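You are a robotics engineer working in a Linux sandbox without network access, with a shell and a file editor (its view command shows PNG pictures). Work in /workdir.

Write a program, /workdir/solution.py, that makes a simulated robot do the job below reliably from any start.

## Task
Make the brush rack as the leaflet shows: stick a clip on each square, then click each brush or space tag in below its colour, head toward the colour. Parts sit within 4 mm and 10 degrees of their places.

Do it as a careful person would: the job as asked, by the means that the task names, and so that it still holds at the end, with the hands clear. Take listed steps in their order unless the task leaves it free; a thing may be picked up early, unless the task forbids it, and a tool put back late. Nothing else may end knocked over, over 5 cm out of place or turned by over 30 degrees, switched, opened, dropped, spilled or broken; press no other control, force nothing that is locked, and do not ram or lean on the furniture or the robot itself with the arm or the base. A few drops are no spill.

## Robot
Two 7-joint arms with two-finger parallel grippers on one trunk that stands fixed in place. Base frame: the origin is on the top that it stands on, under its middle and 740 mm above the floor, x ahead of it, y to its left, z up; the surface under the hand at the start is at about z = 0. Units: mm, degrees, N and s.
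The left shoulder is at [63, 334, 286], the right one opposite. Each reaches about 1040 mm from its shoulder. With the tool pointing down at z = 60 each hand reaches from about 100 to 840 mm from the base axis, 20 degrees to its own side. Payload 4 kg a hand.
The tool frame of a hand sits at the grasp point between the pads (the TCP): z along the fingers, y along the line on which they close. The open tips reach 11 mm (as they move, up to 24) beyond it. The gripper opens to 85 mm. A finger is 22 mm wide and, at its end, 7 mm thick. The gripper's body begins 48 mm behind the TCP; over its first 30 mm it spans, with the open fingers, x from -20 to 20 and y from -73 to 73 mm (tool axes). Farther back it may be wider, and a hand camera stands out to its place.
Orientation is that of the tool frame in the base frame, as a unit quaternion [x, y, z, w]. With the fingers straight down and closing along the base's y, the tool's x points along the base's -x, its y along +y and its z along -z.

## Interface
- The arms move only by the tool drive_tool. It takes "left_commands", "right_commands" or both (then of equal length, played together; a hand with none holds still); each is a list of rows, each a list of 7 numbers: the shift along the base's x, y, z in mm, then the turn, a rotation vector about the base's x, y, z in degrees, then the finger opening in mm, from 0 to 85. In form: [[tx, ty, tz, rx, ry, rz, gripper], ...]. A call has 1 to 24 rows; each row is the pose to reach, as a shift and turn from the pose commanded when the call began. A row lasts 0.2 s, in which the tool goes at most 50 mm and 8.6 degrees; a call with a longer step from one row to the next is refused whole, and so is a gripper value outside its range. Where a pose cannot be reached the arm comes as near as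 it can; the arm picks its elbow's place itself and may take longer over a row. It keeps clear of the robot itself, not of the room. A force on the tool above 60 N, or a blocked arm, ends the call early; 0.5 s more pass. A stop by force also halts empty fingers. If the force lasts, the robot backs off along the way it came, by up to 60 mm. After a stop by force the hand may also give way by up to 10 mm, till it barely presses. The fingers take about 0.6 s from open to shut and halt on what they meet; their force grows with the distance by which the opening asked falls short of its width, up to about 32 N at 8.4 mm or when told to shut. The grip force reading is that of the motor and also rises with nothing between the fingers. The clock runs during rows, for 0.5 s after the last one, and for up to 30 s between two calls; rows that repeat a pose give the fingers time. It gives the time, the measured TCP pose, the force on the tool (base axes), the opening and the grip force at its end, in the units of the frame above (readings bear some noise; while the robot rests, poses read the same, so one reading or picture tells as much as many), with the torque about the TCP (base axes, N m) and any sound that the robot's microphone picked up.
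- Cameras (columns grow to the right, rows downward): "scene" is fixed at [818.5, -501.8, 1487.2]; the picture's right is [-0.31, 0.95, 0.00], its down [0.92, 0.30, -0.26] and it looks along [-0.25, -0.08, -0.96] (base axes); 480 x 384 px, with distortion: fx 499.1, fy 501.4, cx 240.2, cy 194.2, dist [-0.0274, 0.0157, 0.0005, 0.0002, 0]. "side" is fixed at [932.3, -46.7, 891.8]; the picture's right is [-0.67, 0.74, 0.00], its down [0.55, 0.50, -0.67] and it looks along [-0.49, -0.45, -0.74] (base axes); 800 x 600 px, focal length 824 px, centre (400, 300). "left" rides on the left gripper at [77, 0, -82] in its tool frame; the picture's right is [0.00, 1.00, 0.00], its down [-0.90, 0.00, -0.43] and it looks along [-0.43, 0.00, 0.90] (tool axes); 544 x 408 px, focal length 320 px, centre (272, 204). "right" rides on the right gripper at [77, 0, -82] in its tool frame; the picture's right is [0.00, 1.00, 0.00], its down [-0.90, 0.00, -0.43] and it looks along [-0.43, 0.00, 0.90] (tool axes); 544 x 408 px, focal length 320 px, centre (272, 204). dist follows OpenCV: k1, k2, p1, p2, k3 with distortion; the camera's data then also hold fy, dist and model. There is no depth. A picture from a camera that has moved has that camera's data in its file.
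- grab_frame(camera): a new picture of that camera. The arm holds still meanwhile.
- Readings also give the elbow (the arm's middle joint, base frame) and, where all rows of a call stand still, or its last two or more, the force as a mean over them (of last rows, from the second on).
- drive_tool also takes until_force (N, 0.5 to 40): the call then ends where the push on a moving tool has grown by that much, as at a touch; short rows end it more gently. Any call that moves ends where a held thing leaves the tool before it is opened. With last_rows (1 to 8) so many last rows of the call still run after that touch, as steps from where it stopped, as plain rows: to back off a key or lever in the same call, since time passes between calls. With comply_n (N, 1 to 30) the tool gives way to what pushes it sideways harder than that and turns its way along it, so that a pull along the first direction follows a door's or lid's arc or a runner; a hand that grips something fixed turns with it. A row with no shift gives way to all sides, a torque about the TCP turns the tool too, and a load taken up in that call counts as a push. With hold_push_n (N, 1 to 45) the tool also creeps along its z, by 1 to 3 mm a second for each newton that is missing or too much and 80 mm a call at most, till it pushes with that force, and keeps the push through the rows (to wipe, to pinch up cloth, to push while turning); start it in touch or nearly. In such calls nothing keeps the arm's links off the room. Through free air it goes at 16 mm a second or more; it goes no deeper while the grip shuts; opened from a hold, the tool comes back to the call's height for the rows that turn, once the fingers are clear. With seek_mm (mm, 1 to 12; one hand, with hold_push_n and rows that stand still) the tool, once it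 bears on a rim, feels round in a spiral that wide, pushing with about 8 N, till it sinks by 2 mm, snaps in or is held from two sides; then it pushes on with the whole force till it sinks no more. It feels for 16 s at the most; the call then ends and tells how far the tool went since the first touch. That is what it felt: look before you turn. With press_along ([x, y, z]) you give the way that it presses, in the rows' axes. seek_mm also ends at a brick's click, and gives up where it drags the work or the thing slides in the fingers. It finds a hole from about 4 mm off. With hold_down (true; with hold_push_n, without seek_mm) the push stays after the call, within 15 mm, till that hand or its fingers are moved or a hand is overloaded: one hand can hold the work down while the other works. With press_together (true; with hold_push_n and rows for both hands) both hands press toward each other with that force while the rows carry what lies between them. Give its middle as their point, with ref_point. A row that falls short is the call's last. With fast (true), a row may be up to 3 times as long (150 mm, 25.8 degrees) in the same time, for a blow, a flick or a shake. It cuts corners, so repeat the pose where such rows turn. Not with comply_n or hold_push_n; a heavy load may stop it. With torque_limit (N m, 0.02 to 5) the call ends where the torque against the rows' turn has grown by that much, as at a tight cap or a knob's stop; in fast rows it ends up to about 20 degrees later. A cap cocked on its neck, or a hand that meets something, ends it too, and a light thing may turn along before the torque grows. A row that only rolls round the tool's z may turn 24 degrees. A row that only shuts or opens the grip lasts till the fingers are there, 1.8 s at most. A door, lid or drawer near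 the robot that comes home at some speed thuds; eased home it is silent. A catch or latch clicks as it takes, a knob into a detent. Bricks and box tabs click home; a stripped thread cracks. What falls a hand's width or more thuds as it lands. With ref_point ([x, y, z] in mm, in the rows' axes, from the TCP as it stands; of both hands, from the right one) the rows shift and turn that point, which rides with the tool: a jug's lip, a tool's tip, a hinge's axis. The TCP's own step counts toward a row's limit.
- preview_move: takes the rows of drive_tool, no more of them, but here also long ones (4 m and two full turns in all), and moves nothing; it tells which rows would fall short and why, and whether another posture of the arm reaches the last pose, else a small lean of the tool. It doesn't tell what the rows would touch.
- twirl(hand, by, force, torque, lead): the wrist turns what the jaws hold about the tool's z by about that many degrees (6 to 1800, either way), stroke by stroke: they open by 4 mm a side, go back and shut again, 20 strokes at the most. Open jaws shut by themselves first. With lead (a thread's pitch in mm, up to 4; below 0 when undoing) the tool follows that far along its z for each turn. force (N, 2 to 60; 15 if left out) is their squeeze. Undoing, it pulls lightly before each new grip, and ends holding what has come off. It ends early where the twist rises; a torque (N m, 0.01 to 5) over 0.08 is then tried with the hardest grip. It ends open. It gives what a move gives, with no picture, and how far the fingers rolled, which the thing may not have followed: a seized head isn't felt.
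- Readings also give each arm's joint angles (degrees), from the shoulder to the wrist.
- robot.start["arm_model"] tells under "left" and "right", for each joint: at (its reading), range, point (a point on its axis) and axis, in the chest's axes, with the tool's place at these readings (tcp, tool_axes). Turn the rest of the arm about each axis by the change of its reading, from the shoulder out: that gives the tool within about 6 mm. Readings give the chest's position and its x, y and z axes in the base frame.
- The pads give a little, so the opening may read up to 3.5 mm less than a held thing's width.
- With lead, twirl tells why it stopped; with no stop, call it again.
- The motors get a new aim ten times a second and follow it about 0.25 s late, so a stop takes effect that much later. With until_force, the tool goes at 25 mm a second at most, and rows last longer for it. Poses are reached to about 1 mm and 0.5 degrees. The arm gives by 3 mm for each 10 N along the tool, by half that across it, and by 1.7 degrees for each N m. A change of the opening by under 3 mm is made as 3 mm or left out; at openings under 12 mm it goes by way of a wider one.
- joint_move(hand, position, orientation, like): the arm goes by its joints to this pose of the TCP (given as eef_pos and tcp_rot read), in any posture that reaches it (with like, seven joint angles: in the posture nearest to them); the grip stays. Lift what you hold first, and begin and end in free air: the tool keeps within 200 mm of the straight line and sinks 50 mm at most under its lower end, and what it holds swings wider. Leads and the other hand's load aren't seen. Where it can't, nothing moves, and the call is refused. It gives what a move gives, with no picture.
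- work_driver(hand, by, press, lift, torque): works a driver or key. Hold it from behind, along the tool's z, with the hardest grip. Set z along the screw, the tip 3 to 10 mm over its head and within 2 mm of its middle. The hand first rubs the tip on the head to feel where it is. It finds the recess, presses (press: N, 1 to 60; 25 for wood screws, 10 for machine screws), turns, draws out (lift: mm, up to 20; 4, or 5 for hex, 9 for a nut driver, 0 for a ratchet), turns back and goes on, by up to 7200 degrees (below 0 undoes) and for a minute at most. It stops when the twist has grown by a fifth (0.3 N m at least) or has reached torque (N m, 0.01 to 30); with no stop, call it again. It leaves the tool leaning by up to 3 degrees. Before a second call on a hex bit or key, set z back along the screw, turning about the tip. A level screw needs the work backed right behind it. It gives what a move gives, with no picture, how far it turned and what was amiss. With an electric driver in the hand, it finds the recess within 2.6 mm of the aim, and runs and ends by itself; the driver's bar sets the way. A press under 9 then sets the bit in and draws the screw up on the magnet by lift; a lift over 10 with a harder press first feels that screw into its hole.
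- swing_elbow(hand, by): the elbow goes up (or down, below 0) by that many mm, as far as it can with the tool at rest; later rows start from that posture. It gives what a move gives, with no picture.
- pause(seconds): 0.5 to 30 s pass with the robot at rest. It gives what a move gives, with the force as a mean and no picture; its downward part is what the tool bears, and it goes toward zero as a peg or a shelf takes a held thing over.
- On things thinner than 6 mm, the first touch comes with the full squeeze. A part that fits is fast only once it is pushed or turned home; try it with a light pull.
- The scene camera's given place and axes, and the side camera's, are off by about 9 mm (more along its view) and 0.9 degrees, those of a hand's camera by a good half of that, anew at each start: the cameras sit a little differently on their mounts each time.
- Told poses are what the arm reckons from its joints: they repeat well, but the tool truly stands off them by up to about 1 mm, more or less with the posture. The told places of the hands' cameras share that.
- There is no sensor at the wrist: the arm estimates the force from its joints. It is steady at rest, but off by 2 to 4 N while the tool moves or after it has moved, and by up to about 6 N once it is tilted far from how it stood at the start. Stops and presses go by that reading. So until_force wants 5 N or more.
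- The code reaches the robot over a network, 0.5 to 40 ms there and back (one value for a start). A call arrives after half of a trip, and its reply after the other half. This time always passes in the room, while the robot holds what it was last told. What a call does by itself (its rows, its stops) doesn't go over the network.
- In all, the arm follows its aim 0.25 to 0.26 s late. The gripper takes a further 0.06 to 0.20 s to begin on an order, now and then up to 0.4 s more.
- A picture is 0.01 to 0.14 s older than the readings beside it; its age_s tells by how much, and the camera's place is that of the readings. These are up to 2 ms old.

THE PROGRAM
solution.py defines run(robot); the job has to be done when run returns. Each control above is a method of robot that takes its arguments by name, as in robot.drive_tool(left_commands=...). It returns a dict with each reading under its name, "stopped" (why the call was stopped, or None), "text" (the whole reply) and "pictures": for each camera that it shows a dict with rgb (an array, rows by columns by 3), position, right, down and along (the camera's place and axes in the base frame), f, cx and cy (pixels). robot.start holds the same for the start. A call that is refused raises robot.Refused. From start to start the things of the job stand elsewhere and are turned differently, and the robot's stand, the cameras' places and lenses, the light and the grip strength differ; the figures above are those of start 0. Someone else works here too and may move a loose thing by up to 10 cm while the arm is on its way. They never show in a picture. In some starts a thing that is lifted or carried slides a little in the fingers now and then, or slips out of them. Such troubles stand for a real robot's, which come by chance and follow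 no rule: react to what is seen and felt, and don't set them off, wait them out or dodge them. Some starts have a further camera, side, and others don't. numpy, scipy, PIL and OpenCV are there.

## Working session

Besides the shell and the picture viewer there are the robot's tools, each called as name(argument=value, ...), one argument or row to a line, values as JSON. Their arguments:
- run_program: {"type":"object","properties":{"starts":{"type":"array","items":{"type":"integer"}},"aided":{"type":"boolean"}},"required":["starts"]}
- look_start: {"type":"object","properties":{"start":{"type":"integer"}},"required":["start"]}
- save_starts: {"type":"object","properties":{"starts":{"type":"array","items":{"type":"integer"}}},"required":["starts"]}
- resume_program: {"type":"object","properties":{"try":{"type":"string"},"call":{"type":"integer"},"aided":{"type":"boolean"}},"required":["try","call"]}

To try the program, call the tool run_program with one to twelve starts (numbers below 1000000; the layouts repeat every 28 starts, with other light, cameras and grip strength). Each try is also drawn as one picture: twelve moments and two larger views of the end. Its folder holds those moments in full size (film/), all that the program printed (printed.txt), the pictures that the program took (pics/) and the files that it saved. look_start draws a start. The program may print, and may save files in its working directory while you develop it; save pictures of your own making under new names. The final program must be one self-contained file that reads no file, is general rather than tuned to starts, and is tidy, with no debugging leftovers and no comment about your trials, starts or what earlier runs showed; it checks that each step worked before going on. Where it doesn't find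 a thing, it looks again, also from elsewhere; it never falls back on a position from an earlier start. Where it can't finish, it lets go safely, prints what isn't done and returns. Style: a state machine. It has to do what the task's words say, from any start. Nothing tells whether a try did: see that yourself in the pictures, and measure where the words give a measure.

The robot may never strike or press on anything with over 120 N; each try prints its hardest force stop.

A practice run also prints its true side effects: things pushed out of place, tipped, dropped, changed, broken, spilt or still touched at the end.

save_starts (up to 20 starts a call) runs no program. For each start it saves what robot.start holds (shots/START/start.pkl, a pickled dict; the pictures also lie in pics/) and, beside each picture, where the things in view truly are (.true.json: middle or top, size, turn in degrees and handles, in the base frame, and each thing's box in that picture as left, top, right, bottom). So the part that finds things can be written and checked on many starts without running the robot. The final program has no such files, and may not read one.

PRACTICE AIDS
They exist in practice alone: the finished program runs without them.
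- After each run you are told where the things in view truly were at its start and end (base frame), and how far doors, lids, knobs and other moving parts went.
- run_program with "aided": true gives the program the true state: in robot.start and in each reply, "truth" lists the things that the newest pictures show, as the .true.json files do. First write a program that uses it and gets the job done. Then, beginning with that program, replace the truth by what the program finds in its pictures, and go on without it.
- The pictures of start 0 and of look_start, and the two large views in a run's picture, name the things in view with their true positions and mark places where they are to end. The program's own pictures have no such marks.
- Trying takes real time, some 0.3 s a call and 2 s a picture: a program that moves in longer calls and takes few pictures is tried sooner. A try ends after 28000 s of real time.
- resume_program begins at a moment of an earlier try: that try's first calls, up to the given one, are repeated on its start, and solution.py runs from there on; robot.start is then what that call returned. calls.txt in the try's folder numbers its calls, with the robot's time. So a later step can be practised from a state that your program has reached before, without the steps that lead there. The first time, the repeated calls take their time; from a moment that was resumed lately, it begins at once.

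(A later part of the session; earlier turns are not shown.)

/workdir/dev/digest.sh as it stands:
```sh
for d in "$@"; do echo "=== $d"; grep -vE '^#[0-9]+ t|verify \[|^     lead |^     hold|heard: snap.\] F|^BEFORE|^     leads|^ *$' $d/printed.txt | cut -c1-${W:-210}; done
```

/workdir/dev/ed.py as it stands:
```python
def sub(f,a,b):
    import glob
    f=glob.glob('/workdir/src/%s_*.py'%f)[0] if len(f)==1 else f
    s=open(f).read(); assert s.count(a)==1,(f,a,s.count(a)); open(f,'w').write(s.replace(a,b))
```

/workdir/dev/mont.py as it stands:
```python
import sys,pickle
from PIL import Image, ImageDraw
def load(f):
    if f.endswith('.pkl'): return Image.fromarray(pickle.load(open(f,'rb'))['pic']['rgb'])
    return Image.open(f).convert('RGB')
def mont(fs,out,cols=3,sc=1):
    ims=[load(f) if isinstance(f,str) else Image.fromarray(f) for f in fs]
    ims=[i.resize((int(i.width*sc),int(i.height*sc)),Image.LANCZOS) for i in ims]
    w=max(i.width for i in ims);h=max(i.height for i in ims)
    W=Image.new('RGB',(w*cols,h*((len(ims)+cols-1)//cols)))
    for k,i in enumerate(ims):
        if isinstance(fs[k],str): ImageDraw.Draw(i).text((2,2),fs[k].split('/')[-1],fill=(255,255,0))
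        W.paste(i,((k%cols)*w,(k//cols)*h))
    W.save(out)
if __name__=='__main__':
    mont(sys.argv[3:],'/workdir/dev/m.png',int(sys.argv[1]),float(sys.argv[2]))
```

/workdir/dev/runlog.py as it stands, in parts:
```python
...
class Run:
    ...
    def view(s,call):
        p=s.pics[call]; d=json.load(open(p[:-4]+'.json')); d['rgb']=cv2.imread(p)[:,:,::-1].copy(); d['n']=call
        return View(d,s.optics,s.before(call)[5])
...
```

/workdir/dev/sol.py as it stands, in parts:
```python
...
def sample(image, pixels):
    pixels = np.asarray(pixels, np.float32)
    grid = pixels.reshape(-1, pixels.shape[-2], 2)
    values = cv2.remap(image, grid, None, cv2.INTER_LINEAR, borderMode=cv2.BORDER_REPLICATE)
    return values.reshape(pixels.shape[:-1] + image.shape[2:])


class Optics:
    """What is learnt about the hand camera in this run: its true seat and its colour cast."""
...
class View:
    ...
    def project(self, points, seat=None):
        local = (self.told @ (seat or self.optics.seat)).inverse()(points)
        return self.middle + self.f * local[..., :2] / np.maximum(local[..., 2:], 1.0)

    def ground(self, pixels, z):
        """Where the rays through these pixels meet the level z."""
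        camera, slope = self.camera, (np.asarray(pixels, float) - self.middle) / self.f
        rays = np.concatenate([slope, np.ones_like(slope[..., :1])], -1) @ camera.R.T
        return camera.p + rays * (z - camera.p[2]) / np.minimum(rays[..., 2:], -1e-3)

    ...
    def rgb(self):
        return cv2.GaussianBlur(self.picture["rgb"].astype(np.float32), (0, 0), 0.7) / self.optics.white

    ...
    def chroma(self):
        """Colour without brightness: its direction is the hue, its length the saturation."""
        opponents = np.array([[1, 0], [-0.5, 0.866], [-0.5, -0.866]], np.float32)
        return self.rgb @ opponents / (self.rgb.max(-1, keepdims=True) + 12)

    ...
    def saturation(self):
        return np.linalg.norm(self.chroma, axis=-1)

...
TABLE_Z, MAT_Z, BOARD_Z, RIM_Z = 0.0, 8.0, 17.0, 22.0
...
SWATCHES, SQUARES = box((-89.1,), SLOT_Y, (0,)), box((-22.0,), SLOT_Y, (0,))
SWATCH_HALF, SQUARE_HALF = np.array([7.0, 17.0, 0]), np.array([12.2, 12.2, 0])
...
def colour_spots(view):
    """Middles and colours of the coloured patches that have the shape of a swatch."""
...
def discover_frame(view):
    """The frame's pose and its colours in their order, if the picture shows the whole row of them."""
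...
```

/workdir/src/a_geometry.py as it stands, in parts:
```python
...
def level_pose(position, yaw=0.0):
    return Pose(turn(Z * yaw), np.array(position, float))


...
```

run_program(
  starts=[48,53,54,55,49,50,38,47],
  aided=true,
)

```text
start 48: the program ran to its end; ended at 1451 s after 874 calls; force stops 0; side effects: none; picture: runs/041_start48/film.png
truly, at the start (base frame, mm): beaded brush frame middle [332.0, -650.0, 15.0], turned 90.0 degrees; adhesive brush clip middle [407.0, -1000.0, 15.0], turned 178.0 degrees; adhesive brush clip middle [507.0, -880.0, 15.0], turned 19.0 degrees; adhesive brush clip middle [510.0, -760.0, 15.0], turned -113.0 degrees; adhesive brush clip middle [513.0, -829.0, 15.0], turned -141.0 degrees; adhesive brush clip middle [509.0, -485.0, 15.0], turned -86.0 degrees; adhesive brush clip middle [552.0, -695.0, 12.0], turned -158.0 degrees; adhesive brush clip middle [551.0, -478.0, 13.0], turned -141.0 degrees; adhesive brush clip middle [558.0, -358.0, 11.0], turned 54.0 degrees; ink brush middle [399.0, -259.0, 20.0], turned 98.0 degrees; space tag middle [476.0, -386.0, 14.0], turned 170.0 degrees; ink brush middle [230.0, -1004.0, 20.0], turned -83.0 degrees; ink brush middle [310.0, -401.0, 20.0], turned 88.0 degrees; space tag middle [515.0, -956.0, 14.0], turned 8.0 degrees; ink brush middle [262.0, -1077.0, 18.0], turned 112.0 degrees; ink brush middle [236.0, -352.0, 20.0], turned -96.0 degrees
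truly, at the end (base frame, mm): beaded brush frame middle [332.0, -651.0, 15.0], turned 90.0 degrees; adhesive brush clip middle [311.0, -809.0, 24.0], turned 90.0 degrees; adhesive brush clip middle [310.0, -763.0, 24.0], turned 90.0 degrees; adhesive brush clip middle [310.0, -673.0, 24.0], turned -90.0 degrees; adhesive brush clip middle [310.0, -495.0, 24.0], turned 90.0 degrees; adhesive brush clip middle [310.0, -539.0, 24.0], turned -89.0 degrees; adhesive brush clip middle [310.0, -719.0, 24.0], turned -90.0 degrees; adhesive brush clip middle [310.0, -627.0, 24.0], turned 90.0 degrees; adhesive brush clip middle [310.0, -583.0, 24.0], turned -90.0 degrees; ink brush middle [328.0, -809.0, 29.0], turned 90.0 degrees; space tag middle [323.0, -763.0, 23.0], turned 91.0 degrees; ink brush middle [328.0, -719.0, 29.0], turned 90.0 degrees; ink brush middle [328.0, -673.0, 29.0], turned 89.0 degrees; space tag middle [323.0, -627.0, 23.0], turned 89.0 degrees; ink brush middle [328.0, -583.0, 29.0], turned 90.0 degrees; ink brush middle [327.0, -539.0, 29.0], turned 89.0 degrees

start 53: the program ran to its end; ended at 50 s after 38 calls; force stops 0; side effects: none; picture: runs/041_start53/film.png
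truly, at the start (base frame, mm): beaded brush frame middle [334.0, -653.0, 15.0], turned 90.0 degrees; adhesive brush clip middle [468.0, -1033.0, 15.0], turned 59.0 degrees; adhesive brush clip middle [529.0, -805.0, 15.0], turned 151.0 degrees; adhesive brush clip middle [462.0, -387.0, 15.0], turned -92.0 degrees; adhesive brush clip middle [551.0, -654.0, 14.0], turned 27.0 degrees; adhesive brush clip middle [541.0, -741.0, 15.0], turned -1.0 degrees; adhesive brush clip middle [537.0, -446.0, 15.0], turned -4.0 degrees; adhesive brush clip middle [279.0, -296.0, 15.0], turned -76.0 degrees; adhesive brush clip middle [500.0, -674.0, 15.0], turned 25.0 degrees; ink brush middle [451.0, -267.0, 20.0], turned -61.0 degrees; space tag middle [535.0, -389.0, 14.0], turned -104.0 degrees; ink brush middle [333.0, -1019.0, 20.0], turned 146.0 degrees; ink brush middle [312.0, -403.0, 20.0], turned 88.0 degrees; space tag middle [535.0, -1006.0, 14.0], turned -6.0 degrees; ink brush middle [195.0, -1056.0, 12.0], turned -173.0 degrees; ink brush middle [308.0, -342.0, 20.0], turned 92.0 degrees
truly, at the end (base frame, mm): beaded brush frame middle [334.0, -653.0, 15.0], turned 90.0 degrees; adhesive brush clip middle [468.0, -1033.0, 15.0], turned 59.0 degrees; adhesive brush clip middle [529.0, -805.0, 15.0], turned 151.0 degrees; adhesive brush clip middle [462.0, -387.0, 15.0], turned -92.0 degrees; adhesive brush clip middle [551.0, -654.0, 14.0], turned 27.0 degrees; adhesive brush clip middle [541.0, -741.0, 15.0], turned -1.0 degrees; adhesive brush clip middle [537.0, -446.0, 15.0], turned -4.0 degrees; adhesive brush clip middle [279.0, -296.0, 15.0], turned -76.0 degrees; adhesive brush clip middle [500.0, -674.0, 15.0], turned 25.0 degrees; ink brush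 middle [451.0, -267.0, 20.0], turned -61.0 degrees; space tag middle [535.0, -389.0, 14.0], turned -104.0 degrees; ink brush middle [333.0, -1019.0, 20.0], turned 146.0 degrees; ink brush middle [312.0, -403.0, 20.0], turned 88.0 degrees; space tag middle [535.0, -1006.0, 14.0], turned -6.0 degrees; ink brush middle [195.0, -1056.0, 12.0], turned -173.0 degrees; ink brush middle [308.0, -342.0, 20.0], turned 92.0 degrees

start 54: the program ran to its end; ended at 1538 s after 925 calls; force stops 0; side effects: none; picture: runs/041_start54/film.png
truly, at the start (base frame, mm): beaded brush frame middle [324.0, -688.0, 15.0], turned 90.0 degrees; adhesive brush clip middle [470.0, -695.0, 15.0], turned -2.0 degrees; adhesive brush clip middle [403.0, -946.0, 15.0], turned -37.0 degrees; adhesive brush clip middle [526.0, -469.0, 15.0], turned 141.0 degrees; adhesive brush clip middle [534.0, -800.0, 15.0], turned -116.0 degrees; adhesive brush clip middle [525.0, -647.0, 15.0], turned -60.0 degrees; adhesive brush clip middle [516.0, -316.0, 15.0], turned 97.0 degrees; adhesive brush clip middle [535.0, -739.0, 15.0], turned -80.0 degrees; adhesive brush clip middle [454.0, -374.0, 15.0], turned -28.0 degrees; ink brush middle [392.0, -276.0, 20.0], turned 88.0 degrees; space tag middle [222.0, -306.0, 14.0], turned -173.0 degrees; ink brush middle [520.0, -981.0, 20.0], turned -2.0 degrees; ink brush middle [303.0, -438.0, 20.0], turned 88.0 degrees; space tag middle [404.0, -1046.0, 14.0], turned -53.0 degrees; ink brush middle [248.0, -1044.0, 20.0], turned 150.0 degrees; ink brush middle [298.0, -377.0, 20.0], turned 92.0 degrees
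truly, at the end (base frame, mm): beaded brush frame middle [324.0, -689.0, 15.0], turned 90.0 degrees; adhesive brush clip middle [303.0, -531.0, 24.0], turned -91.0 degrees; adhesive brush clip middle [303.0, -666.0, 24.0], turned -90.0 degrees; adhesive brush clip middle [302.0, -845.0, 24.0], turned 90.0 degrees; adhesive brush clip middle [303.0, -711.0, 24.0], turned -90.0 degrees; adhesive brush clip middle [303.0, -576.0, 24.0], turned -90.0 degrees; adhesive brush clip middle [303.0, -756.0, 24.0], turned 89.0 degrees; adhesive brush clip middle [302.0, -801.0, 24.0], turned -90.0 degrees; adhesive brush clip middle [303.0, -621.0, 24.0], turned -90.0 degrees; ink brush middle [319.0, -845.0, 29.0], turned 89.0 degrees; space tag middle [316.0, -801.0, 23.0], turned 90.0 degrees; ink brush middle [320.0, -756.0, 29.0], turned 90.0 degrees; ink brush middle [321.0, -711.0, 29.0], turned 90.0 degrees; space tag middle [316.0, -666.0, 23.0], turned 90.0 degrees; ink brush middle [321.0, -621.0, 29.0], turned 89.0 degrees; ink brush middle [321.0, -576.0, 29.0], turned 90.0 degrees

start 55: the program ran to its end; ended at 1254 s after 811 calls; force stops 0; side effects: none; picture: runs/041_start55/film.png
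truly, at the start (base frame, mm): beaded brush frame middle [332.0, -650.0, 15.0], turned 90.0 degrees; adhesive brush clip middle [540.0, -789.0, 15.0], turned 33.0 degrees; adhesive brush clip middle [507.0, -859.0, 15.0], turned -78.0 degrees; adhesive brush clip middle [540.0, -637.0, 15.0], turned 33.0 degrees; adhesive brush clip middle [532.0, -440.0, 15.0], turned 178.0 degrees; adhesive brush clip middle [514.0, -396.0, 15.0], turned -142.0 degrees; adhesive brush clip middle [489.0, -674.0, 15.0], turned 99.0 degrees; adhesive brush clip middle [443.0, -391.0, 15.0], turned 161.0 degrees; adhesive brush clip middle [540.0, -686.0, 15.0], turned 133.0 degrees; ink brush middle [231.0, -271.0, 20.0], turned -83.0 degrees; space tag middle [468.0, -288.0, 14.0], turned -55.0 degrees; ink brush middle [190.0, -977.0, 16.0], turned -111.0 degrees; ink brush middle [193.0, -407.0, 16.0], turned -87.0 degrees; space tag middle [469.0, -973.0, 14.0], turned -51.0 degrees; ink brush middle [323.0, -1076.0, 20.0], turned 80.0 degrees; ink brush middle [305.0, -339.0, 20.0], turned 92.0 degrees
truly, at the end (base frame, mm): beaded brush frame middle [334.0, -651.0, 15.0], turned 90.0 degrees; adhesive brush clip middle [312.0, -719.0, 24.0], turned -90.0 degrees; adhesive brush clip middle [312.0, -584.0, 24.0], turned -90.0 degrees; adhesive brush clip middle [312.0, -494.0, 24.0], turned -90.0 degrees; adhesive brush clip middle [312.0, -764.0, 24.0], turned 90.0 degrees; adhesive brush clip middle [312.0, -808.0, 24.0], turned 90.0 degrees; adhesive brush clip middle [312.0, -628.0, 24.0], turned 90.0 degrees; adhesive brush clip middle [312.0, -539.0, 24.0], turned 90.0 degrees; adhesive brush clip middle [312.0, -674.0, 24.0], turned 90.0 degrees; ink brush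 middle [330.0, -808.0, 29.0], turned 90.0 degrees; space tag middle [326.0, -763.0, 23.0], turned 90.0 degrees; ink brush middle [330.0, -719.0, 29.0], turned 90.0 degrees; ink brush middle [330.0, -674.0, 29.0], turned 90.0 degrees; space tag middle [325.0, -628.0, 23.0], turned 91.0 degrees; ink brush middle [329.0, -584.0, 29.0], turned 90.0 degrees; ink brush middle [330.0, -539.0, 29.0], turned 89.0 degrees

start 49: the program ran to its end; ended at 1721 s after 1003 calls; force stops 1, the hardest at 80 N; side effects: none; picture: runs/041_start49/film.png
truly, at the start (base frame, mm): beaded brush frame middle [330.0, -651.0, 15.0], turned 91.0 degrees; adhesive brush clip middle [452.0, -902.0, 15.0], turned 89.0 degrees; adhesive brush clip middle [557.0, -662.0, 11.0], turned 164.0 degrees; adhesive brush clip middle [480.0, -521.0, 15.0], turned 123.0 degrees; adhesive brush clip middle [425.0, -415.0, 15.0], turned 150.0 degrees; adhesive brush clip middle [480.0, -843.0, 15.0], turned 163.0 degrees; adhesive brush clip middle [505.0, -425.0, 15.0], turned 143.0 degrees; adhesive brush clip middle [530.0, -588.0, 15.0], turned -16.0 degrees; adhesive brush clip middle [549.0, -437.0, 12.0], turned -21.0 degrees; ink brush middle [316.0, -287.0, 20.0], turned -80.0 degrees; space tag middle [463.0, -310.0, 14.0], turned 140.0 degrees; ink brush middle [384.0, -948.0, 20.0], turned -96.0 degrees; ink brush middle [305.0, -402.0, 20.0], turned 89.0 degrees; space tag middle [374.0, -1089.0, 11.0], turned 74.0 degrees; ink brush middle [200.0, -1095.0, 6.0], turned -139.0 degrees; ink brush middle [300.0, -341.0, 20.0], turned 93.0 degrees
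truly, at the end (base frame, mm): beaded brush frame middle [331.0, -651.0, 15.0], turned 90.0 degrees; adhesive brush clip middle [309.0, -809.0, 24.0], turned 90.0 degrees; adhesive brush clip middle [309.0, -538.0, 24.0], turned 90.0 degrees; adhesive brush clip middle [309.0, -584.0, 24.0], turned 90.0 degrees; adhesive brush clip middle [309.0, -765.0, 24.0], turned 90.0 degrees; adhesive brush clip middle [309.0, -674.0, 24.0], turned 90.0 degrees; adhesive brush clip middle [308.0, -719.0, 24.0], turned 91.0 degrees; adhesive brush clip middle [309.0, -629.0, 24.0], turned -90.0 degrees; adhesive brush clip middle [308.0, -494.0, 24.0], turned 90.0 degrees; ink brush middle [326.0, -809.0, 29.0], turned 90.0 degrees; space tag middle [322.0, -764.0, 23.0], turned 91.0 degrees; ink brush middle [326.0, -719.0, 29.0], turned 90.0 degrees; ink brush middle [327.0, -674.0, 29.0], turned 91.0 degrees; space tag middle [322.0, -629.0, 23.0], turned 90.0 degrees; ink brush middle [326.0, -584.0, 29.0], turned 90.0 degrees; ink brush middle [326.0, -538.0, 29.0], turned 90.0 degrees

start 50: the program ran to its end; ended at 1681 s after 981 calls; force stops 0; side effects: none; picture: runs/041_start50/film.png
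truly, at the start (base frame, mm): beaded brush frame middle [326.0, -654.0, 15.0], turned 90.0 degrees; adhesive brush clip middle [532.0, -552.0, 15.0], turned 161.0 degrees; adhesive brush clip middle [313.0, -940.0, 15.0], turned -144.0 degrees; adhesive brush clip middle [550.0, -618.0, 11.0], turned 93.0 degrees; adhesive brush clip middle [496.0, -612.0, 15.0], turned 54.0 degrees; adhesive brush clip middle [504.0, -809.0, 15.0], turned -150.0 degrees; adhesive brush clip middle [543.0, -673.0, 13.0], turned 36.0 degrees; adhesive brush clip middle [552.0, -763.0, 10.0], turned 174.0 degrees; adhesive brush clip middle [369.0, -274.0, 15.0], turned -84.0 degrees; ink brush middle [442.0, -342.0, 20.0], turned -166.0 degrees; space tag middle [190.0, -348.0, 10.0], turned 179.0 degrees; ink brush middle [417.0, -1060.0, 20.0], turned 1.0 degrees; ink brush middle [303.0, -405.0, 20.0], turned 88.0 degrees; space tag middle [529.0, -978.0, 14.0], turned 166.0 degrees; ink brush middle [243.0, -1061.0, 20.0], turned -59.0 degrees; ink brush middle [298.0, -344.0, 20.0], turned 92.0 degrees
truly, at the end (base frame, mm): beaded brush frame middle [327.0, -655.0, 15.0], turned 90.0 degrees; adhesive brush clip middle [305.0, -767.0, 24.0], turned 90.0 degrees; adhesive brush clip middle [306.0, -812.0, 24.0], turned -89.0 degrees; adhesive brush clip middle [304.0, -588.0, 24.0], turned 90.0 degrees; adhesive brush clip middle [305.0, -497.0, 24.0], turned -89.0 degrees; adhesive brush clip middle [304.0, -543.0, 24.0], turned 90.0 degrees; adhesive brush clip middle [305.0, -678.0, 24.0], turned 90.0 degrees; adhesive brush clip middle [305.0, -633.0, 24.0], turned 90.0 degrees; adhesive brush clip middle [304.0, -723.0, 24.0], turned 89.0 degrees; ink brush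 middle [323.0, -812.0, 29.0], turned 90.0 degrees; space tag middle [318.0, -767.0, 23.0], turned 88.0 degrees; ink brush middle [322.0, -723.0, 29.0], turned 90.0 degrees; ink brush middle [323.0, -678.0, 29.0], turned 91.0 degrees; space tag middle [318.0, -633.0, 23.0], turned 89.0 degrees; ink brush middle [322.0, -588.0, 29.0], turned 90.0 degrees; ink brush middle [322.0, -543.0, 29.0], turned 90.0 degrees

start 38: the program ran to its end; ended at 1337 s after 844 calls; force stops 0; side effects: none; picture: runs/041_start38/film.png
truly, at the start (base frame, mm): beaded brush frame middle [330.0, -655.0, 15.0], turned 90.0 degrees; adhesive brush clip middle [487.0, -916.0, 15.0], turned 4.0 degrees; adhesive brush clip middle [519.0, -1044.0, 15.0], turned -18.0 degrees; adhesive brush clip middle [479.0, -639.0, 15.0], turned -1.0 degrees; adhesive brush clip middle [422.0, -904.0, 15.0], turned 50.0 degrees; adhesive brush clip middle [506.0, -850.0, 15.0], turned 7.0 degrees; adhesive brush clip middle [481.0, -395.0, 15.0], turned 7.0 degrees; adhesive brush clip middle [511.0, -487.0, 15.0], turned 77.0 degrees; adhesive brush clip middle [557.0, -628.0, 11.0], turned -18.0 degrees; ink brush middle [312.0, -286.0, 20.0], turned 87.0 degrees; space tag middle [518.0, -303.0, 14.0], turned 166.0 degrees; ink brush middle [281.0, -915.0, 20.0], turned 109.0 degrees; ink brush middle [331.0, -412.0, 20.0], turned -78.0 degrees; space tag middle [494.0, -978.0, 14.0], turned 52.0 degrees; ink brush middle [304.0, -1024.0, 20.0], turned 93.0 degrees; ink brush middle [319.0, -332.0, 20.0], turned -86.0 degrees
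truly, at the end (base frame, mm): beaded brush frame middle [330.0, -656.0, 15.0], turned 90.0 degrees; adhesive brush clip middle [308.0, -725.0, 24.0], turned -90.0 degrees; adhesive brush clip middle [308.0, -769.0, 24.0], turned -90.0 degrees; adhesive brush clip middle [307.0, -499.0, 24.0], turned -90.0 degrees; adhesive brush clip middle [309.0, -813.0, 24.0], turned 91.0 degrees; adhesive brush clip middle [308.0, -589.0, 24.0], turned -89.0 degrees; adhesive brush clip middle [308.0, -680.0, 24.0], turned -90.0 degrees; adhesive brush clip middle [308.0, -634.0, 24.0], turned 90.0 degrees; adhesive brush clip middle [308.0, -544.0, 24.0], turned -90.0 degrees; ink brush middle [326.0, -814.0, 29.0], turned 90.0 degrees; space tag middle [322.0, -769.0, 23.0], turned 91.0 degrees; ink brush middle [326.0, -724.0, 29.0], turned 90.0 degrees; ink brush middle [326.0, -680.0, 29.0], turned 90.0 degrees; space tag middle [321.0, -634.0, 23.0], turned 90.0 degrees; ink brush middle [325.0, -589.0, 29.0], turned 90.0 degrees; ink brush middle [325.0, -544.0, 29.0], turned 90.0 degrees

start 47: the program ran to its end; ended at 1264 s after 815 calls; force stops 0; side effects: none; picture: runs/041_start47/film.png
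truly, at the start (base frame, mm): beaded brush frame middle [332.0, -650.0, 15.0], turned 90.0 degrees; adhesive brush clip middle [420.0, -1022.0, 15.0], turned 97.0 degrees; adhesive brush clip middle [555.0, -814.0, 11.0], turned -74.0 degrees; adhesive brush clip middle [476.0, -586.0, 15.0], turned 175.0 degrees; adhesive brush clip middle [530.0, -638.0, 15.0], turned 121.0 degrees; adhesive brush clip middle [544.0, -337.0, 15.0], turned 158.0 degrees; adhesive brush clip middle [492.0, -480.0, 15.0], turned 48.0 degrees; adhesive brush clip middle [481.0, -269.0, 15.0], turned 14.0 degrees; adhesive brush clip middle [538.0, -393.0, 15.0], turned -124.0 degrees; ink brush middle [228.0, -281.0, 19.0], turned -75.0 degrees; space tag middle [473.0, -341.0, 14.0], turned 2.0 degrees; ink brush middle [315.0, -961.0, 20.0], turned 88.0 degrees; ink brush middle [263.0, -411.0, 20.0], turned -90.0 degrees; space tag middle [530.0, -948.0, 14.0], turned -74.0 degrees; ink brush middle [314.0, -1054.0, 20.0], turned 99.0 degrees; ink brush middle [305.0, -339.0, 20.0], turned 92.0 degrees
truly, at the end (base frame, mm): beaded brush frame middle [335.0, -651.0, 15.0], turned 90.0 degrees; adhesive brush clip middle [313.0, -809.0, 24.0], turned -89.0 degrees; adhesive brush clip middle [313.0, -539.0, 24.0], turned -90.0 degrees; adhesive brush clip middle [312.0, -494.0, 24.0], turned 90.0 degrees; adhesive brush clip middle [314.0, -629.0, 24.0], turned 90.0 degrees; adhesive brush clip middle [313.0, -719.0, 24.0], turned 90.0 degrees; adhesive brush clip middle [313.0, -584.0, 24.0], turned -89.0 degrees; adhesive brush clip middle [313.0, -674.0, 24.0], turned -90.0 degrees; adhesive brush clip middle [314.0, -764.0, 24.0], turned 90.0 degrees; ink brush middle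 [331.0, -809.0, 29.0], turned 90.0 degrees; space tag middle [327.0, -764.0, 23.0], turned 89.0 degrees; ink brush middle [331.0, -719.0, 29.0], turned 90.0 degrees; ink brush middle [331.0, -674.0, 29.0], turned 90.0 degrees; space tag middle [327.0, -629.0, 23.0], turned 90.0 degrees; ink brush middle [331.0, -584.0, 29.0], turned 90.0 degrees; ink brush middle [331.0, -539.0, 29.0], turned 90.0 degrees
```

```bash
cd /workdir; cat runs/041_start53/printed.txt | cut -c1-200 | head -40; cut -c1-150 runs/041_start53/calls.txt; ls runs/041_start53/pics | head -40; W=170 sh dev/digest.sh runs/041_start49 runs/041_start48 runs/041_start50 runs/041_start54 runs/041_start55 runs/041_start38 runs/041_start47
```

```text
#0 t0 MAKE_ROOM 
#2 t3 FIND_FRAME 
#37 t48 FINISH 
Not done: the clip of square 1, the clip of square 2, the clip of square 3, the clip of square 4, the clip of square 5, the clip of square 6, the clip of square 7, the clip of square 8, the brush or t
SUMMARY calls 38 sim 50 s real 42 s mishaps 0 fitted -1
SPENT {'drive_tool': 2, 'joint_move': 30, 'grab_frame': 9}
CRASH Traceback (most recent call last):
  File "solution.py", line 1748, in run
    if 'truth' in robot.start: _audit(job,spy)
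                               ~~~~~~^^^^^^^^^
  File "solution.py", line 1708, in _audit
    arm,F=job.arm,job.bench.frame
                  ^^^^^^^^^^^^^^^
AttributeError: 'NoneType' object has no attribute 'frame'

                                                                                                                                                                                                        
1 2.3 s drive_tool
2 3.2 s drive_tool
3 7.3 s joint_move
4 11.9 s joint_move
5 11.9 s grab_frame
6 13.9 s joint_move
7 13.9 s grab_frame
8 15.8 s joint_move
9 15.9 s grab_frame
10 17.6 s joint_move
11 17.6 s grab_frame
12 19.8 s joint_move
13 19.8 s grab_frame
14 22.4 s joint_move
15 22.4 s grab_frame
16 25.1 s joint_move
17 25.1 s grab_frame
18 27.4 s joint_move
19 27.5 s grab_frame
20 29.8 s joint_move
21 29.8 s grab_frame
22 32.3 s joint_move
23 32.4 s grab_frame
24 34.3 s joint_move
25 34.3 s grab_frame
26 36.3 s joint_move
27 36.3 s grab_frame
28 38.0 s joint_move
29 38.0 s grab_frame
30 40.4 s joint_move
31 40.4 s grab_frame
32 43.0 s joint_move
33 43.0 s grab_frame
34 45.7 s joint_move
35 45.7 s grab_frame
36 47.8 s joint_move
37 47.8 s grab_frame
38 50.3 s joint_move
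000_left.json
000_left.png
000_right.json
000_right.png
000_scene.json
000_scene.png
000_side.json
000_side.png
006_right.json
006_right.png
009_right.json
009_right.png
011_right.json
011_right.png
013_right.json
013_right.png
016_right.json
016_right.png
018_right.json
018_right.png
021_right.json
021_right.png
023_right.json
023_right.png
025_right.json
025_right.png
028_right.json
028_right.png
030_right.json
030_right.png
032_right.json
032_right.png
035_right.json
035_right.png
037_right.json
037_right.png
039_right.json
039_right.png
042_right.json
042_right.png
=== runs/041_start49
     #195 SLID [-41.9  12.9  45.6] tilt 23 -> 109 w 0.0
     #195 ['stopped (right hand): the held thing left the tool; the commanded pose is now the measured one'] F [-0.7, -1.8, -0.5] w 0.0 [471.4, -397.3, 88.7]
set_aside, the clip of square 5: the part slipped out of the fingers
     #453 SLID [ 3.3  6.7 77.6] tilt 0 -> 12 w 0.0
     #453 ['stopped (right hand): the held thing left the tool; the commanded pose is now the measured one'] F [0.2, 0.0, 0.7] w 0.0 [351.9, -877.3, 111.4]
place, the brush or tag of square 3: the part slipped out of the fingers
     #596 SLID [ 0.5 -0.6  0.5] tilt 43 -> 26 w 35.0
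     #612 SLID [-0.4 -0.1  5.2] tilt 0 -> 7 w 19.4
     #616 SLID [ 0.1  0.4 -4.3] tilt 7 -> 2 w 19.4
The rack is complete.
SUMMARY calls 984 sim 1692 s real 1703 s mishaps 2 fitted 16
SPENT {'drive_tool': 852, 'joint_move': 598, 'grab_frame': 96}
AUDIT before n=15 bad=[]
     #993 ['stopped in row 12 (right hand): the held thing left the tool; the commanded pose is now the measured one'] F [-0.4, 1.0, 0.6] w 0.0 [259.7, -652.9, 141.1]
     #995 ['stopped in row 15 (right hand): the force on the tool passed its limit at 80 N (the readings are from after the stop); the commanded pose is now the measured 
AUDIT after n=15 bad=[]
=== runs/041_start48
     #48 SLID [-0.2 -0.1  1.1] tilt 4 -> 1 w 10.1
     #103 SLID [11.3 -5.9 42.9] tilt 0 -> 0 w 0.0
     #103 ['stopped (right hand): the held thing left the tool; the commanded pose is now the measured one'] F [0.1, -0.9, -0.3] w 0.0 [359.5, -810.8, 88.8]
place, the clip of square 2: the part slipped out of the fingers
     #179 ["stopped in row 16 (right hand): the force on the tool changed by as much as was asked; the commanded pose now lies on the row's line, as far along as the tool
     #335 SLID [ -6.3 -16.   41.7] tilt 0 -> 0 w 0.0
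     #335 ['stopped (right hand): the held thing left the tool; the commanded pose is now the measured one'] F [0.7, 0.1, -0.7] w 0.0 [351.2, -537.2, 87.4]
place, the clip of square 6: the part slipped out of the fingers
The rack is complete.
SUMMARY calls 855 sim 1418 s real 1448 s mishaps 2 fitted 16
SPENT {'drive_tool': 733, 'joint_move': 523, 'grab_frame': 83}
AUDIT before n=15 bad=[]
AUDIT after n=15 bad=[]
=== runs/041_start50
     #79 SLID [ 0.2 -0.8  3.4] tilt 0 -> 0 w 10.1
     #546 SLID [-17.7  -1.5  55. ] tilt 0 -> 5 w 0.0
     #546 ['stopped (right hand): the held thing left the tool; the commanded pose is now the measured one'] F [1.4, 1.6, -1.3] w 0.0 [289.7, -917.0, 87.9]
place, the brush or tag of square 6: the part slipped out of the fingers
     #689 ['stopped in row 5 (right hand): the held thing left the tool; the commanded pose is now the measured one'] F [1.1, 0.9, -1.5] w 0.0 [287.0, -923.9, 86.9]
grasp, the brush or tag of square 8: the part slipped out of the fingers
     #883 SLID [ 15.2 -27.7  56.2] tilt 0 -> 90 w 0.0
     #883 ['stopped (right hand): the held thing left the tool; the commanded pose is now the measured one'] F [1.3, 4.0, -2.2] w 0.0 [331.9, -853.6, 94.9]
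place, the brush or tag of square 5: the part slipped out of the fingers
The rack is complete.
SUMMARY calls 962 sim 1647 s real 1696 s mishaps 3 fitted 16
SPENT {'drive_tool': 886, 'joint_move': 569, 'grab_frame': 80}
AUDIT before n=15 bad=[]
AUDIT after n=15 bad=[]
=== runs/041_start54
     #200 SLID [-0.2 -0.2  2.7] tilt 0 -> 0 w 10.1
     #273 SLID [ 12.9 -21.8  41.5] tilt 0 -> 0 w 0.0
     #273 ['stopped (right hand): the held thing left the tool; the commanded pose is now the measured one'] F [2.0, -0.1, -0.5] w 0.0 [357.4, -603.3, 87.6]
place, the clip of square 7: the part slipped out of the fingers
     #408 SLID [-0.8 -0.5  2.3] tilt 0 -> 1 w 18.1
     #502 SLID [  1.6 -23.8  49.5] tilt 0 -> 3 w 0.0
     #502 ['stopped (right hand): the held thing left the tool; the commanded pose is now the measured one'] F [0.5, 1.6, 0.8] w 0.0 [357.7, -529.5, 94.2]
place, the brush or tag of square 4: the part slipped out of the fingers
     #516 SLID [ 18.1 -32.4  -6.8] tilt 0 -> 3 w 22.9
     #672 ['stopped in row 2 (right hand): the held thing left the tool; the commanded pose is now the measured one'] F [1.1, -1.6, 1.5] w 0.0 [327.7, -939.8, 42.6]
grasp, the brush or tag of square 8: the fingers didn't close on the part as they should
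grasp, the brush or tag of square 8: the fingers can't get at the part
grasp, the brush or tag of square 8: the fingers can't get at the part
grasp, the brush or tag of square 8: the fingers can't get at the part
     #703 ['stopped in row 2 (right hand): the held thing left the tool; the commanded pose is now the measured one'] F [1.2, -0.8, 1.1] w 0.0 [327.3, -938.9, 42.5]
grasp, the brush or tag of square 8: the fingers didn't close on the part as they should
The rack is complete.
SUMMARY calls 906 sim 1504 s real 1572 s mishaps 7 fitted 16
SPENT {'drive_tool': 796, 'joint_move': 551, 'grab_frame': 86}
AUDIT before n=15 bad=[]
AUDIT after n=15 bad=[]
=== runs/041_start55
     #390 ["stopped in row 16 (right hand): the force on the tool changed by as much as was asked; the commanded pose now lies on the row's line, as far along as the tool
grasp, the brush or tag of square 3: the fingers met something on their way down
     #405 SLID [0.9 3.1 1.6] tilt 0 -> 1 w 23.1
     #406 SLID [-0.4 11.1 -1.1] tilt 1 -> 1 w 24.1
The rack is complete.
SUMMARY calls 792 sim 1219 s real 1254 s mishaps 1 fitted 16
SPENT {'drive_tool': 688, 'joint_move': 438, 'grab_frame': 72}
AUDIT before n=15 bad=[]
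AUDIT after n=15 bad=[]
=== runs/041_start38
grasp, the brush or tag of square 3: the fingers didn't close on the part as they should
The rack is complete.
SUMMARY calls 825 sim 1303 s real 1355 s mishaps 1 fitted 16
SPENT {'drive_tool': 746, 'joint_move': 469, 'grab_frame': 70}
AUDIT before n=15 bad=[]
AUDIT after n=15 bad=[]
=== runs/041_start47
     #498 SLID [1.2 1.5 0.7] tilt 0 -> 1 w 19.2
     #542 SLID [-0.6  1.2  0.5] tilt 0 -> 3 w 34.8
     #544 SLID [ 0.8  0.3 -0.3] tilt 3 -> 0 w 34.8
     #688 SLID [ 0.5 -2.3 -0.2] tilt 0 -> 0 w 22.0
The rack is complete.
SUMMARY calls 796 sim 1230 s real 1251 s mishaps 0 fitted 16
SPENT {'drive_tool': 679, 'joint_move': 448, 'grab_frame': 64}
AUDIT before n=15 bad=[]
AUDIT after n=15 bad=[]
```

```bash
cd /workdir/dev; cat runlog.py; cat digest.sh
```

```text
import glob, json, pickle, re, sys, os
import numpy as np, cv2
sys.path.insert(0,'/workdir/dev')
from sol import *
from mont import mont
np.set_printoptions(precision=2, suppress=True, linewidth=200)
class Run:
    def __init__(s,n,st=''):
        s.dir=glob.glob('/workdir/runs/%03d_start%s'%(n,st if st!='' else '*'))[0]
        s.log=pickle.load(open(s.dir+'/log.pkl','rb'))
        s.optics=Optics(); s.optics.seat=Pose(*s.log['seat']); s.optics.white=s.log['white']
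        s.colours=s.log['colours']
        if s.log['frame']: s.frame=Pose(*s.log['frame']); s.home=Pose(*s.log['home'])
        grabs=[int(l.split()[0]) for l in open(s.dir+'/calls.txt') if 'grab_frame' in l]
        for r in map(int,re.findall(r'#(\d+) REFUSED',open(s.dir+'/printed.txt').read())): grabs=[g+(g>=r) for g in grabs]
        pics=sorted((p for p in glob.glob(s.dir+'/pics/*.png') if not os.path.basename(p).startswith('000')),key=lambda p:int(os.path.basename(p).split('_')[0]))
        s.pics=dict(zip(grabs,pics)); s.calls={c[0]:c for c in s.log['calls']}
    def before(s,call):
        return s.calls[max(k for k in s.calls if k<=call)]
    def view(s,call):
        p=s.pics[call]; d=json.load(open(p[:-4]+'.json')); d['rgb']=cv2.imread(p)[:,:,::-1].copy(); d['n']=call
        return View(d,s.optics,s.before(call)[5])
    def truth(s,call):
        return s.calls[min(k for k in s.calls if k>=call)][8]
    def show(s,a,b,cols=4,scale=0.7):
        ims=[]
        for k,p in s.pics.items():
            if a<=k<=b:
                im=cv2.imread(p); cv2.putText(im,'#%d'%k,(4,20),0,0.7,(0,255,255),2); ims.append(im)
        sheet(ims,cols,scale)
def sheet(ims,cols=4,scale=1.0,out='/workdir/dev/m.png'):
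    h=max(i.shape[0] for i in ims); w=max(i.shape[1] for i in ims)
    rows=(len(ims)+cols-1)//cols; M=np.zeros((rows*h,min(cols,len(ims))*w,3),np.uint8)
    for k,i in enumerate(ims): M[k//cols*h:k//cols*h+i.shape[0],k%cols*w:k%cols*w+i.shape[1]]=i
    cv2.imwrite(out,cv2.resize(M,None,fx=scale,fy=scale,interpolation=cv2.INTER_AREA if scale<1 else cv2.INTER_CUBIC))
def draw(view,parts,zoom=2,around=None,half=80):
    im=cv2.resize(view.picture['rgb'][:,:,::-1].copy(),None,fx=zoom,fy=zoom,interpolation=cv2.INTER_CUBIC)
    for (shape,pose),col in zip(parts,[(0,0,255),(0,255,255),(255,0,255),(0,255,0)]*10):
        pts,_=Drawing(shape,pose,view).edges()
        for u,v in (view.project(pose(pts))+0.5)*zoom-0.5 if len(pts) else []: cv2.circle(im,(int(round(u)),int(round(v))),1,col,-1)
    if around is not None:
        u,v=np.clip(view.project(around),half,np.array(view.shape[::-1])-half).astype(int)*zoom
        im=im[v-half*zoom:v+half*zoom,u-half*zoom:u+half*zoom].copy()
    cv2.putText(im,'#%s'%view.picture.get('n',''),(4,16),0,0.5,(0,255,255),1)
    return im
if __name__=='__main__':
    a=sys.argv; Run(int(a[1]),a[2]).show(int(a[3]),int(a[4]),*([int(a[5]),float(a[6])] if len(a)>5 else []))
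for d in "$@"; do echo "=== $d"; grep -vE '^#[0-9]+ t|verify \[|^     lead |^     hold|heard: snap.\] F|^BEFORE|^     leads|^ *$' $d/printed.txt | cut -c1-${W:-210}; done
```

```bash
cd /workdir/dev; python runlog.py 41 53 0 22 3 0.9
```

```text
(no output)
```

View /workdir/dev/m.png

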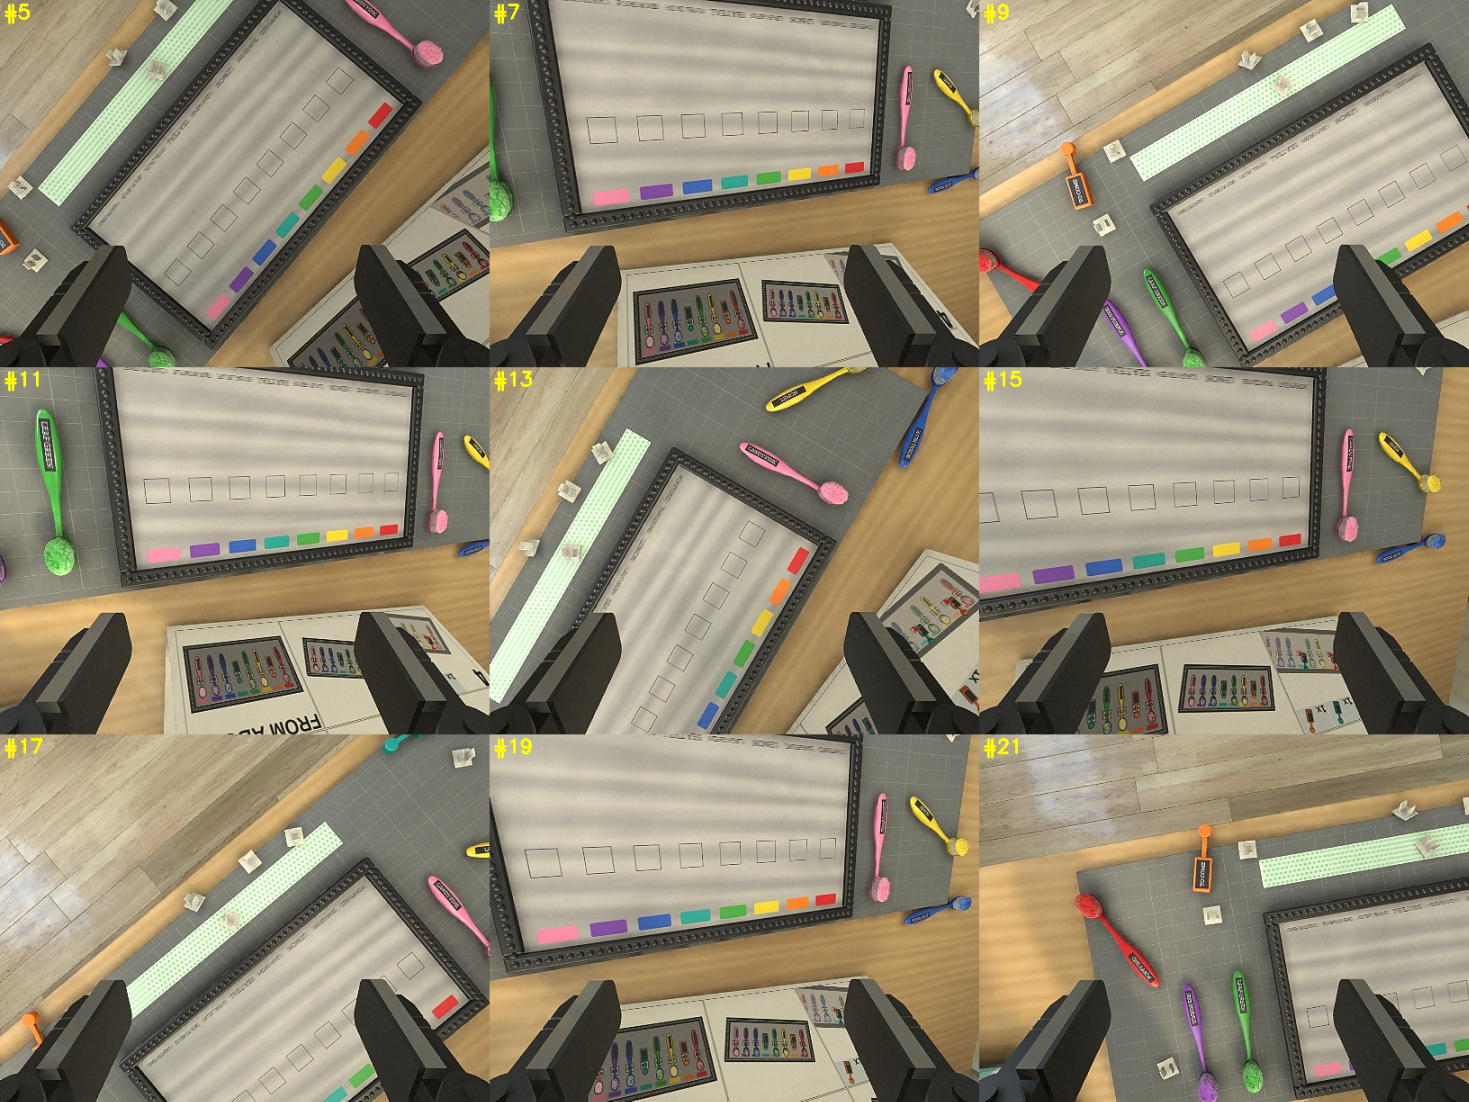

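```bash
cd /workdir/dev; cat > t31.py <<'E'
from runlog import *
R=Run(41,53); R.optics=Optics()
for k in (5,7,11,19):
    v=R.view(k); sp=colour_spots(v)
    print(k,len(sp),discover_frame(v) is not None)
    F=level_pose((334,-653,17),0)
    print('  sat swatches',sample(v.saturation,v.project(F(SWATCHES))),'board',sample(v.saturation,v.project(F(SWATCHES+X*21))).mean(), 'rgb',sample(v.rgb,v.project(F(SWATCHES+X*21))).mean(0))
    count, labels, stats, _ = cv2.connectedComponentsWithStats(((v.saturation > 0.2) & (v.rgb.max(-1) > 60)).astype(np.uint8), connectivity=4)
    out=[]
    for u,w in v.project(F(SWATCHES)).round().astype(int):
        px=np.argwhere(labels==labels[w,u])[:,::-1]
        c,s,_=cv2.minAreaRect(v.ground(px,BOARD_Z)[:,:2].astype(np.float32)); out.append((*c,*sorted(s)))
    print(np.array(out).T)
E
python t31.py
```

```text
5 7 False
  sat swatches [0.72 0.68 0.67 0.5  0.56 0.51 0.42 0.38] board 0.11485472 rgb [157.   151.23 135.32]
[[ 242.67  242.83  242.8   242.79  242.96  242.94  242.93  242.91]
 [-814.76 -768.49 -722.   -675.95 -629.41 -583.25 -537.21 -491.05]
 [  17.26   17.87   17.89   15.5    14.74   14.36   13.99   15.62]
 [  37.33   38.19   38.67   36.03   35.14   34.51   34.13   35.77]]
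7 6 False
  sat swatches [0.73 0.7  0.7  0.52 0.58 0.51 0.41 0.37] board 0.11458552 rgb [181.48 174.9  156.74]
[[ 244.57  244.54  244.72  244.79  244.91  244.81  244.77  244.64]
 [-815.77 -768.85 -722.54 -675.9  -629.1  -583.18 -536.79 -490.62]
 [  17.61   18.05   17.95   15.72   14.69   14.37   14.21   15.64]
 [  37.39   38.72   39.52   34.95   34.48   34.86   34.55   35.82]]
11 7 False
  sat swatches [0.73 0.69 0.72 0.52 0.6  0.51 0.41 0.35] board 0.11668439 rgb [192.37 185.8  165.91]
[[ 245.22  245.14  245.27  245.3   245.39  245.35  245.34  245.27]
 [-817.47 -771.02 -724.69 -677.6  -630.52 -584.84 -538.21 -492.06]
 [  17.97   18.09   17.98   15.78   14.85   14.47   14.14   15.17]
 [  37.57   39.46   37.99   36.14   34.35   35.     34.37   35.66]]
19 7 False
  sat swatches [0.73 0.69 0.69 0.51 0.57 0.52 0.41 0.37] board 0.112483524 rgb [187.83 181.23 162.76]
[[ 244.15  244.26  244.32  244.34  244.43  244.44  244.39  244.39]
 [-814.62 -767.88 -721.52 -675.08 -628.42 -582.22 -535.89 -489.72]
 [  17.62   17.97   17.89   15.67   14.68   14.48   14.17   15.34]
 [  37.91   38.55   37.86   35.76   35.28   34.84   34.48   35.73]]
```

```bash
cd /workdir/dev; python - <<'E'
from ed import sub
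sub('b','''        inside = labels == label
        pixels = np.argwhere(inside)[:, ::-1]
        (x, y), sides, _ = cv2.minAreaRect(view.ground(pixels, BOARD_Z)[:, :2].astype(np.float32))
        if abs(min(sides) - 14) < 4 and abs(max(sides) - 34) < 4.5:
            spots.append((np.array([x, y, BOARD_Z]), np.median(view.chroma[inside], 0)))
''','''        patch = labels == label
        core = patch & (view.saturation > np.percentile(view.saturation[patch], 80) / 2)
        outline = view.ground(np.argwhere(core)[:, ::-1], BOARD_Z)
        (x, y), sides, _ = cv2.minAreaRect(outline[:, :2].astype(np.float32))
        if np.allclose(sorted(sides), 2 * SWATCH_HALF[:2], atol=4.5):
            spots.append((np.array([x, y, BOARD_Z]), np.median(view.chroma[patch], 0)))
''')
E
ls /workdir/shots | tr '\n' ' '
```

```text
0 1 10 11 12 13 14 15 16 17 18 19 2 20 21 22 23 24 25 26 27 3 4 5 6 7 8 9 
```

save_starts(
  starts=[100,101,102,103,104,105,106,107,108,109,110,111,112,113,114,115,116,117,118,119],
)

```text
shots/100: start.pkl, pics/000_scene.true.json, pics/000_right.true.json, pics/000_left.true.json, pics/000_side.true.json
shots/101: start.pkl, pics/000_scene.true.json, pics/000_right.true.json, pics/000_left.true.json, pics/000_side.true.json
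shots/102: start.pkl, pics/000_scene.true.json, pics/000_right.true.json, pics/000_left.true.json, pics/000_side.true.json
shots/103: start.pkl, pics/000_scene.true.json, pics/000_right.true.json, pics/000_left.true.json, pics/000_side.true.json
shots/104: start.pkl, pics/000_scene.true.json, pics/000_right.true.json, pics/000_left.true.json, pics/000_side.true.json
shots/105: start.pkl, pics/000_scene.true.json, pics/000_right.true.json, pics/000_left.true.json, pics/000_side.true.json
shots/106: start.pkl, pics/000_scene.true.json, pics/000_right.true.json, pics/000_left.true.json, pics/000_side.true.json
shots/107: start.pkl, pics/000_scene.true.json, pics/000_right.true.json, pics/000_left.true.json, pics/000_side.true.json
shots/108: start.pkl, pics/000_scene.true.json, pics/000_right.true.json, pics/000_left.true.json, pics/000_side.true.json
shots/109: start.pkl, pics/000_scene.true.json, pics/000_right.true.json, pics/000_left.true.json, pics/000_side.true.json
shots/110: start.pkl, pics/000_scene.true.json, pics/000_right.true.json, pics/000_left.true.json, pics/000_side.true.json
shots/111: start.pkl, pics/000_scene.true.json, pics/000_right.true.json, pics/000_left.true.json, pics/000_side.true.json
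shots/112: start.pkl, pics/000_scene.true.json, pics/000_right.true.json, pics/000_left.true.json, pics/000_side.true.json
shots/113: start.pkl, pics/000_scene.true.json, pics/000_right.true.json, pics/000_left.true.json, pics/000_side.true.json
shots/114: start.pkl, pics/000_scene.true.json, pics/000_right.true.json, pics/000_left.true.json, pics/000_side.true.json
shots/115: start.pkl, pics/000_scene.true.json, pics/000_right.true.json, pics/000_left.true.json, pics/000_side.true.json
shots/116: start.pkl, pics/000_scene.true.json, pics/000_right.true.json, pics/000_left.true.json, pics/000_side.true.json
shots/117: start.pkl, pics/000_scene.true.json, pics/000_right.true.json, pics/000_left.true.json, pics/000_side.true.json
shots/118: start.pkl, pics/000_scene.true.json, pics/000_right.true.json, pics/000_left.true.json, pics/000_side.true.json
shots/119: start.pkl, pics/000_scene.true.json, pics/000_right.true.json, pics/000_left.true.json, pics/000_side.true.json
```

save_starts(
  starts=[120,121,122,123,124,125,126,127,128,129,130,131,132,133,134,135,136,137,138,139],
)

```text
shots/120: start.pkl, pics/000_scene.true.json, pics/000_right.true.json, pics/000_left.true.json, pics/000_side.true.json
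shots/121: start.pkl, pics/000_scene.true.json, pics/000_right.true.json, pics/000_left.true.json, pics/000_side.true.json
shots/122: start.pkl, pics/000_scene.true.json, pics/000_right.true.json, pics/000_left.true.json, pics/000_side.true.json
shots/123: start.pkl, pics/000_scene.true.json, pics/000_right.true.json, pics/000_left.true.json, pics/000_side.true.json
shots/124: start.pkl, pics/000_scene.true.json, pics/000_right.true.json, pics/000_left.true.json, pics/000_side.true.json
shots/125: start.pkl, pics/000_scene.true.json, pics/000_right.true.json, pics/000_left.true.json, pics/000_side.true.json
shots/126: start.pkl, pics/000_scene.true.json, pics/000_right.true.json, pics/000_left.true.json, pics/000_side.true.json
shots/127: start.pkl, pics/000_scene.true.json, pics/000_right.true.json, pics/000_left.true.json, pics/000_side.true.json
shots/128: start.pkl, pics/000_scene.true.json, pics/000_right.true.json, pics/000_left.true.json, pics/000_side.true.json
shots/129: start.pkl, pics/000_scene.true.json, pics/000_right.true.json, pics/000_left.true.json, pics/000_side.true.json
shots/130: start.pkl, pics/000_scene.true.json, pics/000_right.true.json, pics/000_left.true.json, pics/000_side.true.json
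shots/131: start.pkl, pics/000_scene.true.json, pics/000_right.true.json, pics/000_left.true.json, pics/000_side.true.json
shots/132: start.pkl, pics/000_scene.true.json, pics/000_right.true.json, pics/000_left.true.json, pics/000_side.true.json
shots/133: start.pkl, pics/000_scene.true.json, pics/000_right.true.json, pics/000_left.true.json, pics/000_side.true.json
shots/134: start.pkl, pics/000_scene.true.json, pics/000_right.true.json, pics/000_left.true.json, pics/000_side.true.json
shots/135: start.pkl, pics/000_scene.true.json, pics/000_right.true.json, pics/000_left.true.json, pics/000_side.true.json
shots/136: start.pkl, pics/000_scene.true.json, pics/000_right.true.json, pics/000_left.true.json, pics/000_side.true.json
shots/137: start.pkl, pics/000_scene.true.json, pics/000_right.true.json, pics/000_left.true.json, pics/000_side.true.json
shots/138: start.pkl, pics/000_scene.true.json, pics/000_right.true.json, pics/000_left.true.json, pics/000_side.true.json
shots/139: start.pkl, pics/000_scene.true.json, pics/000_right.true.json, pics/000_left.true.json, pics/000_side.true.json
```

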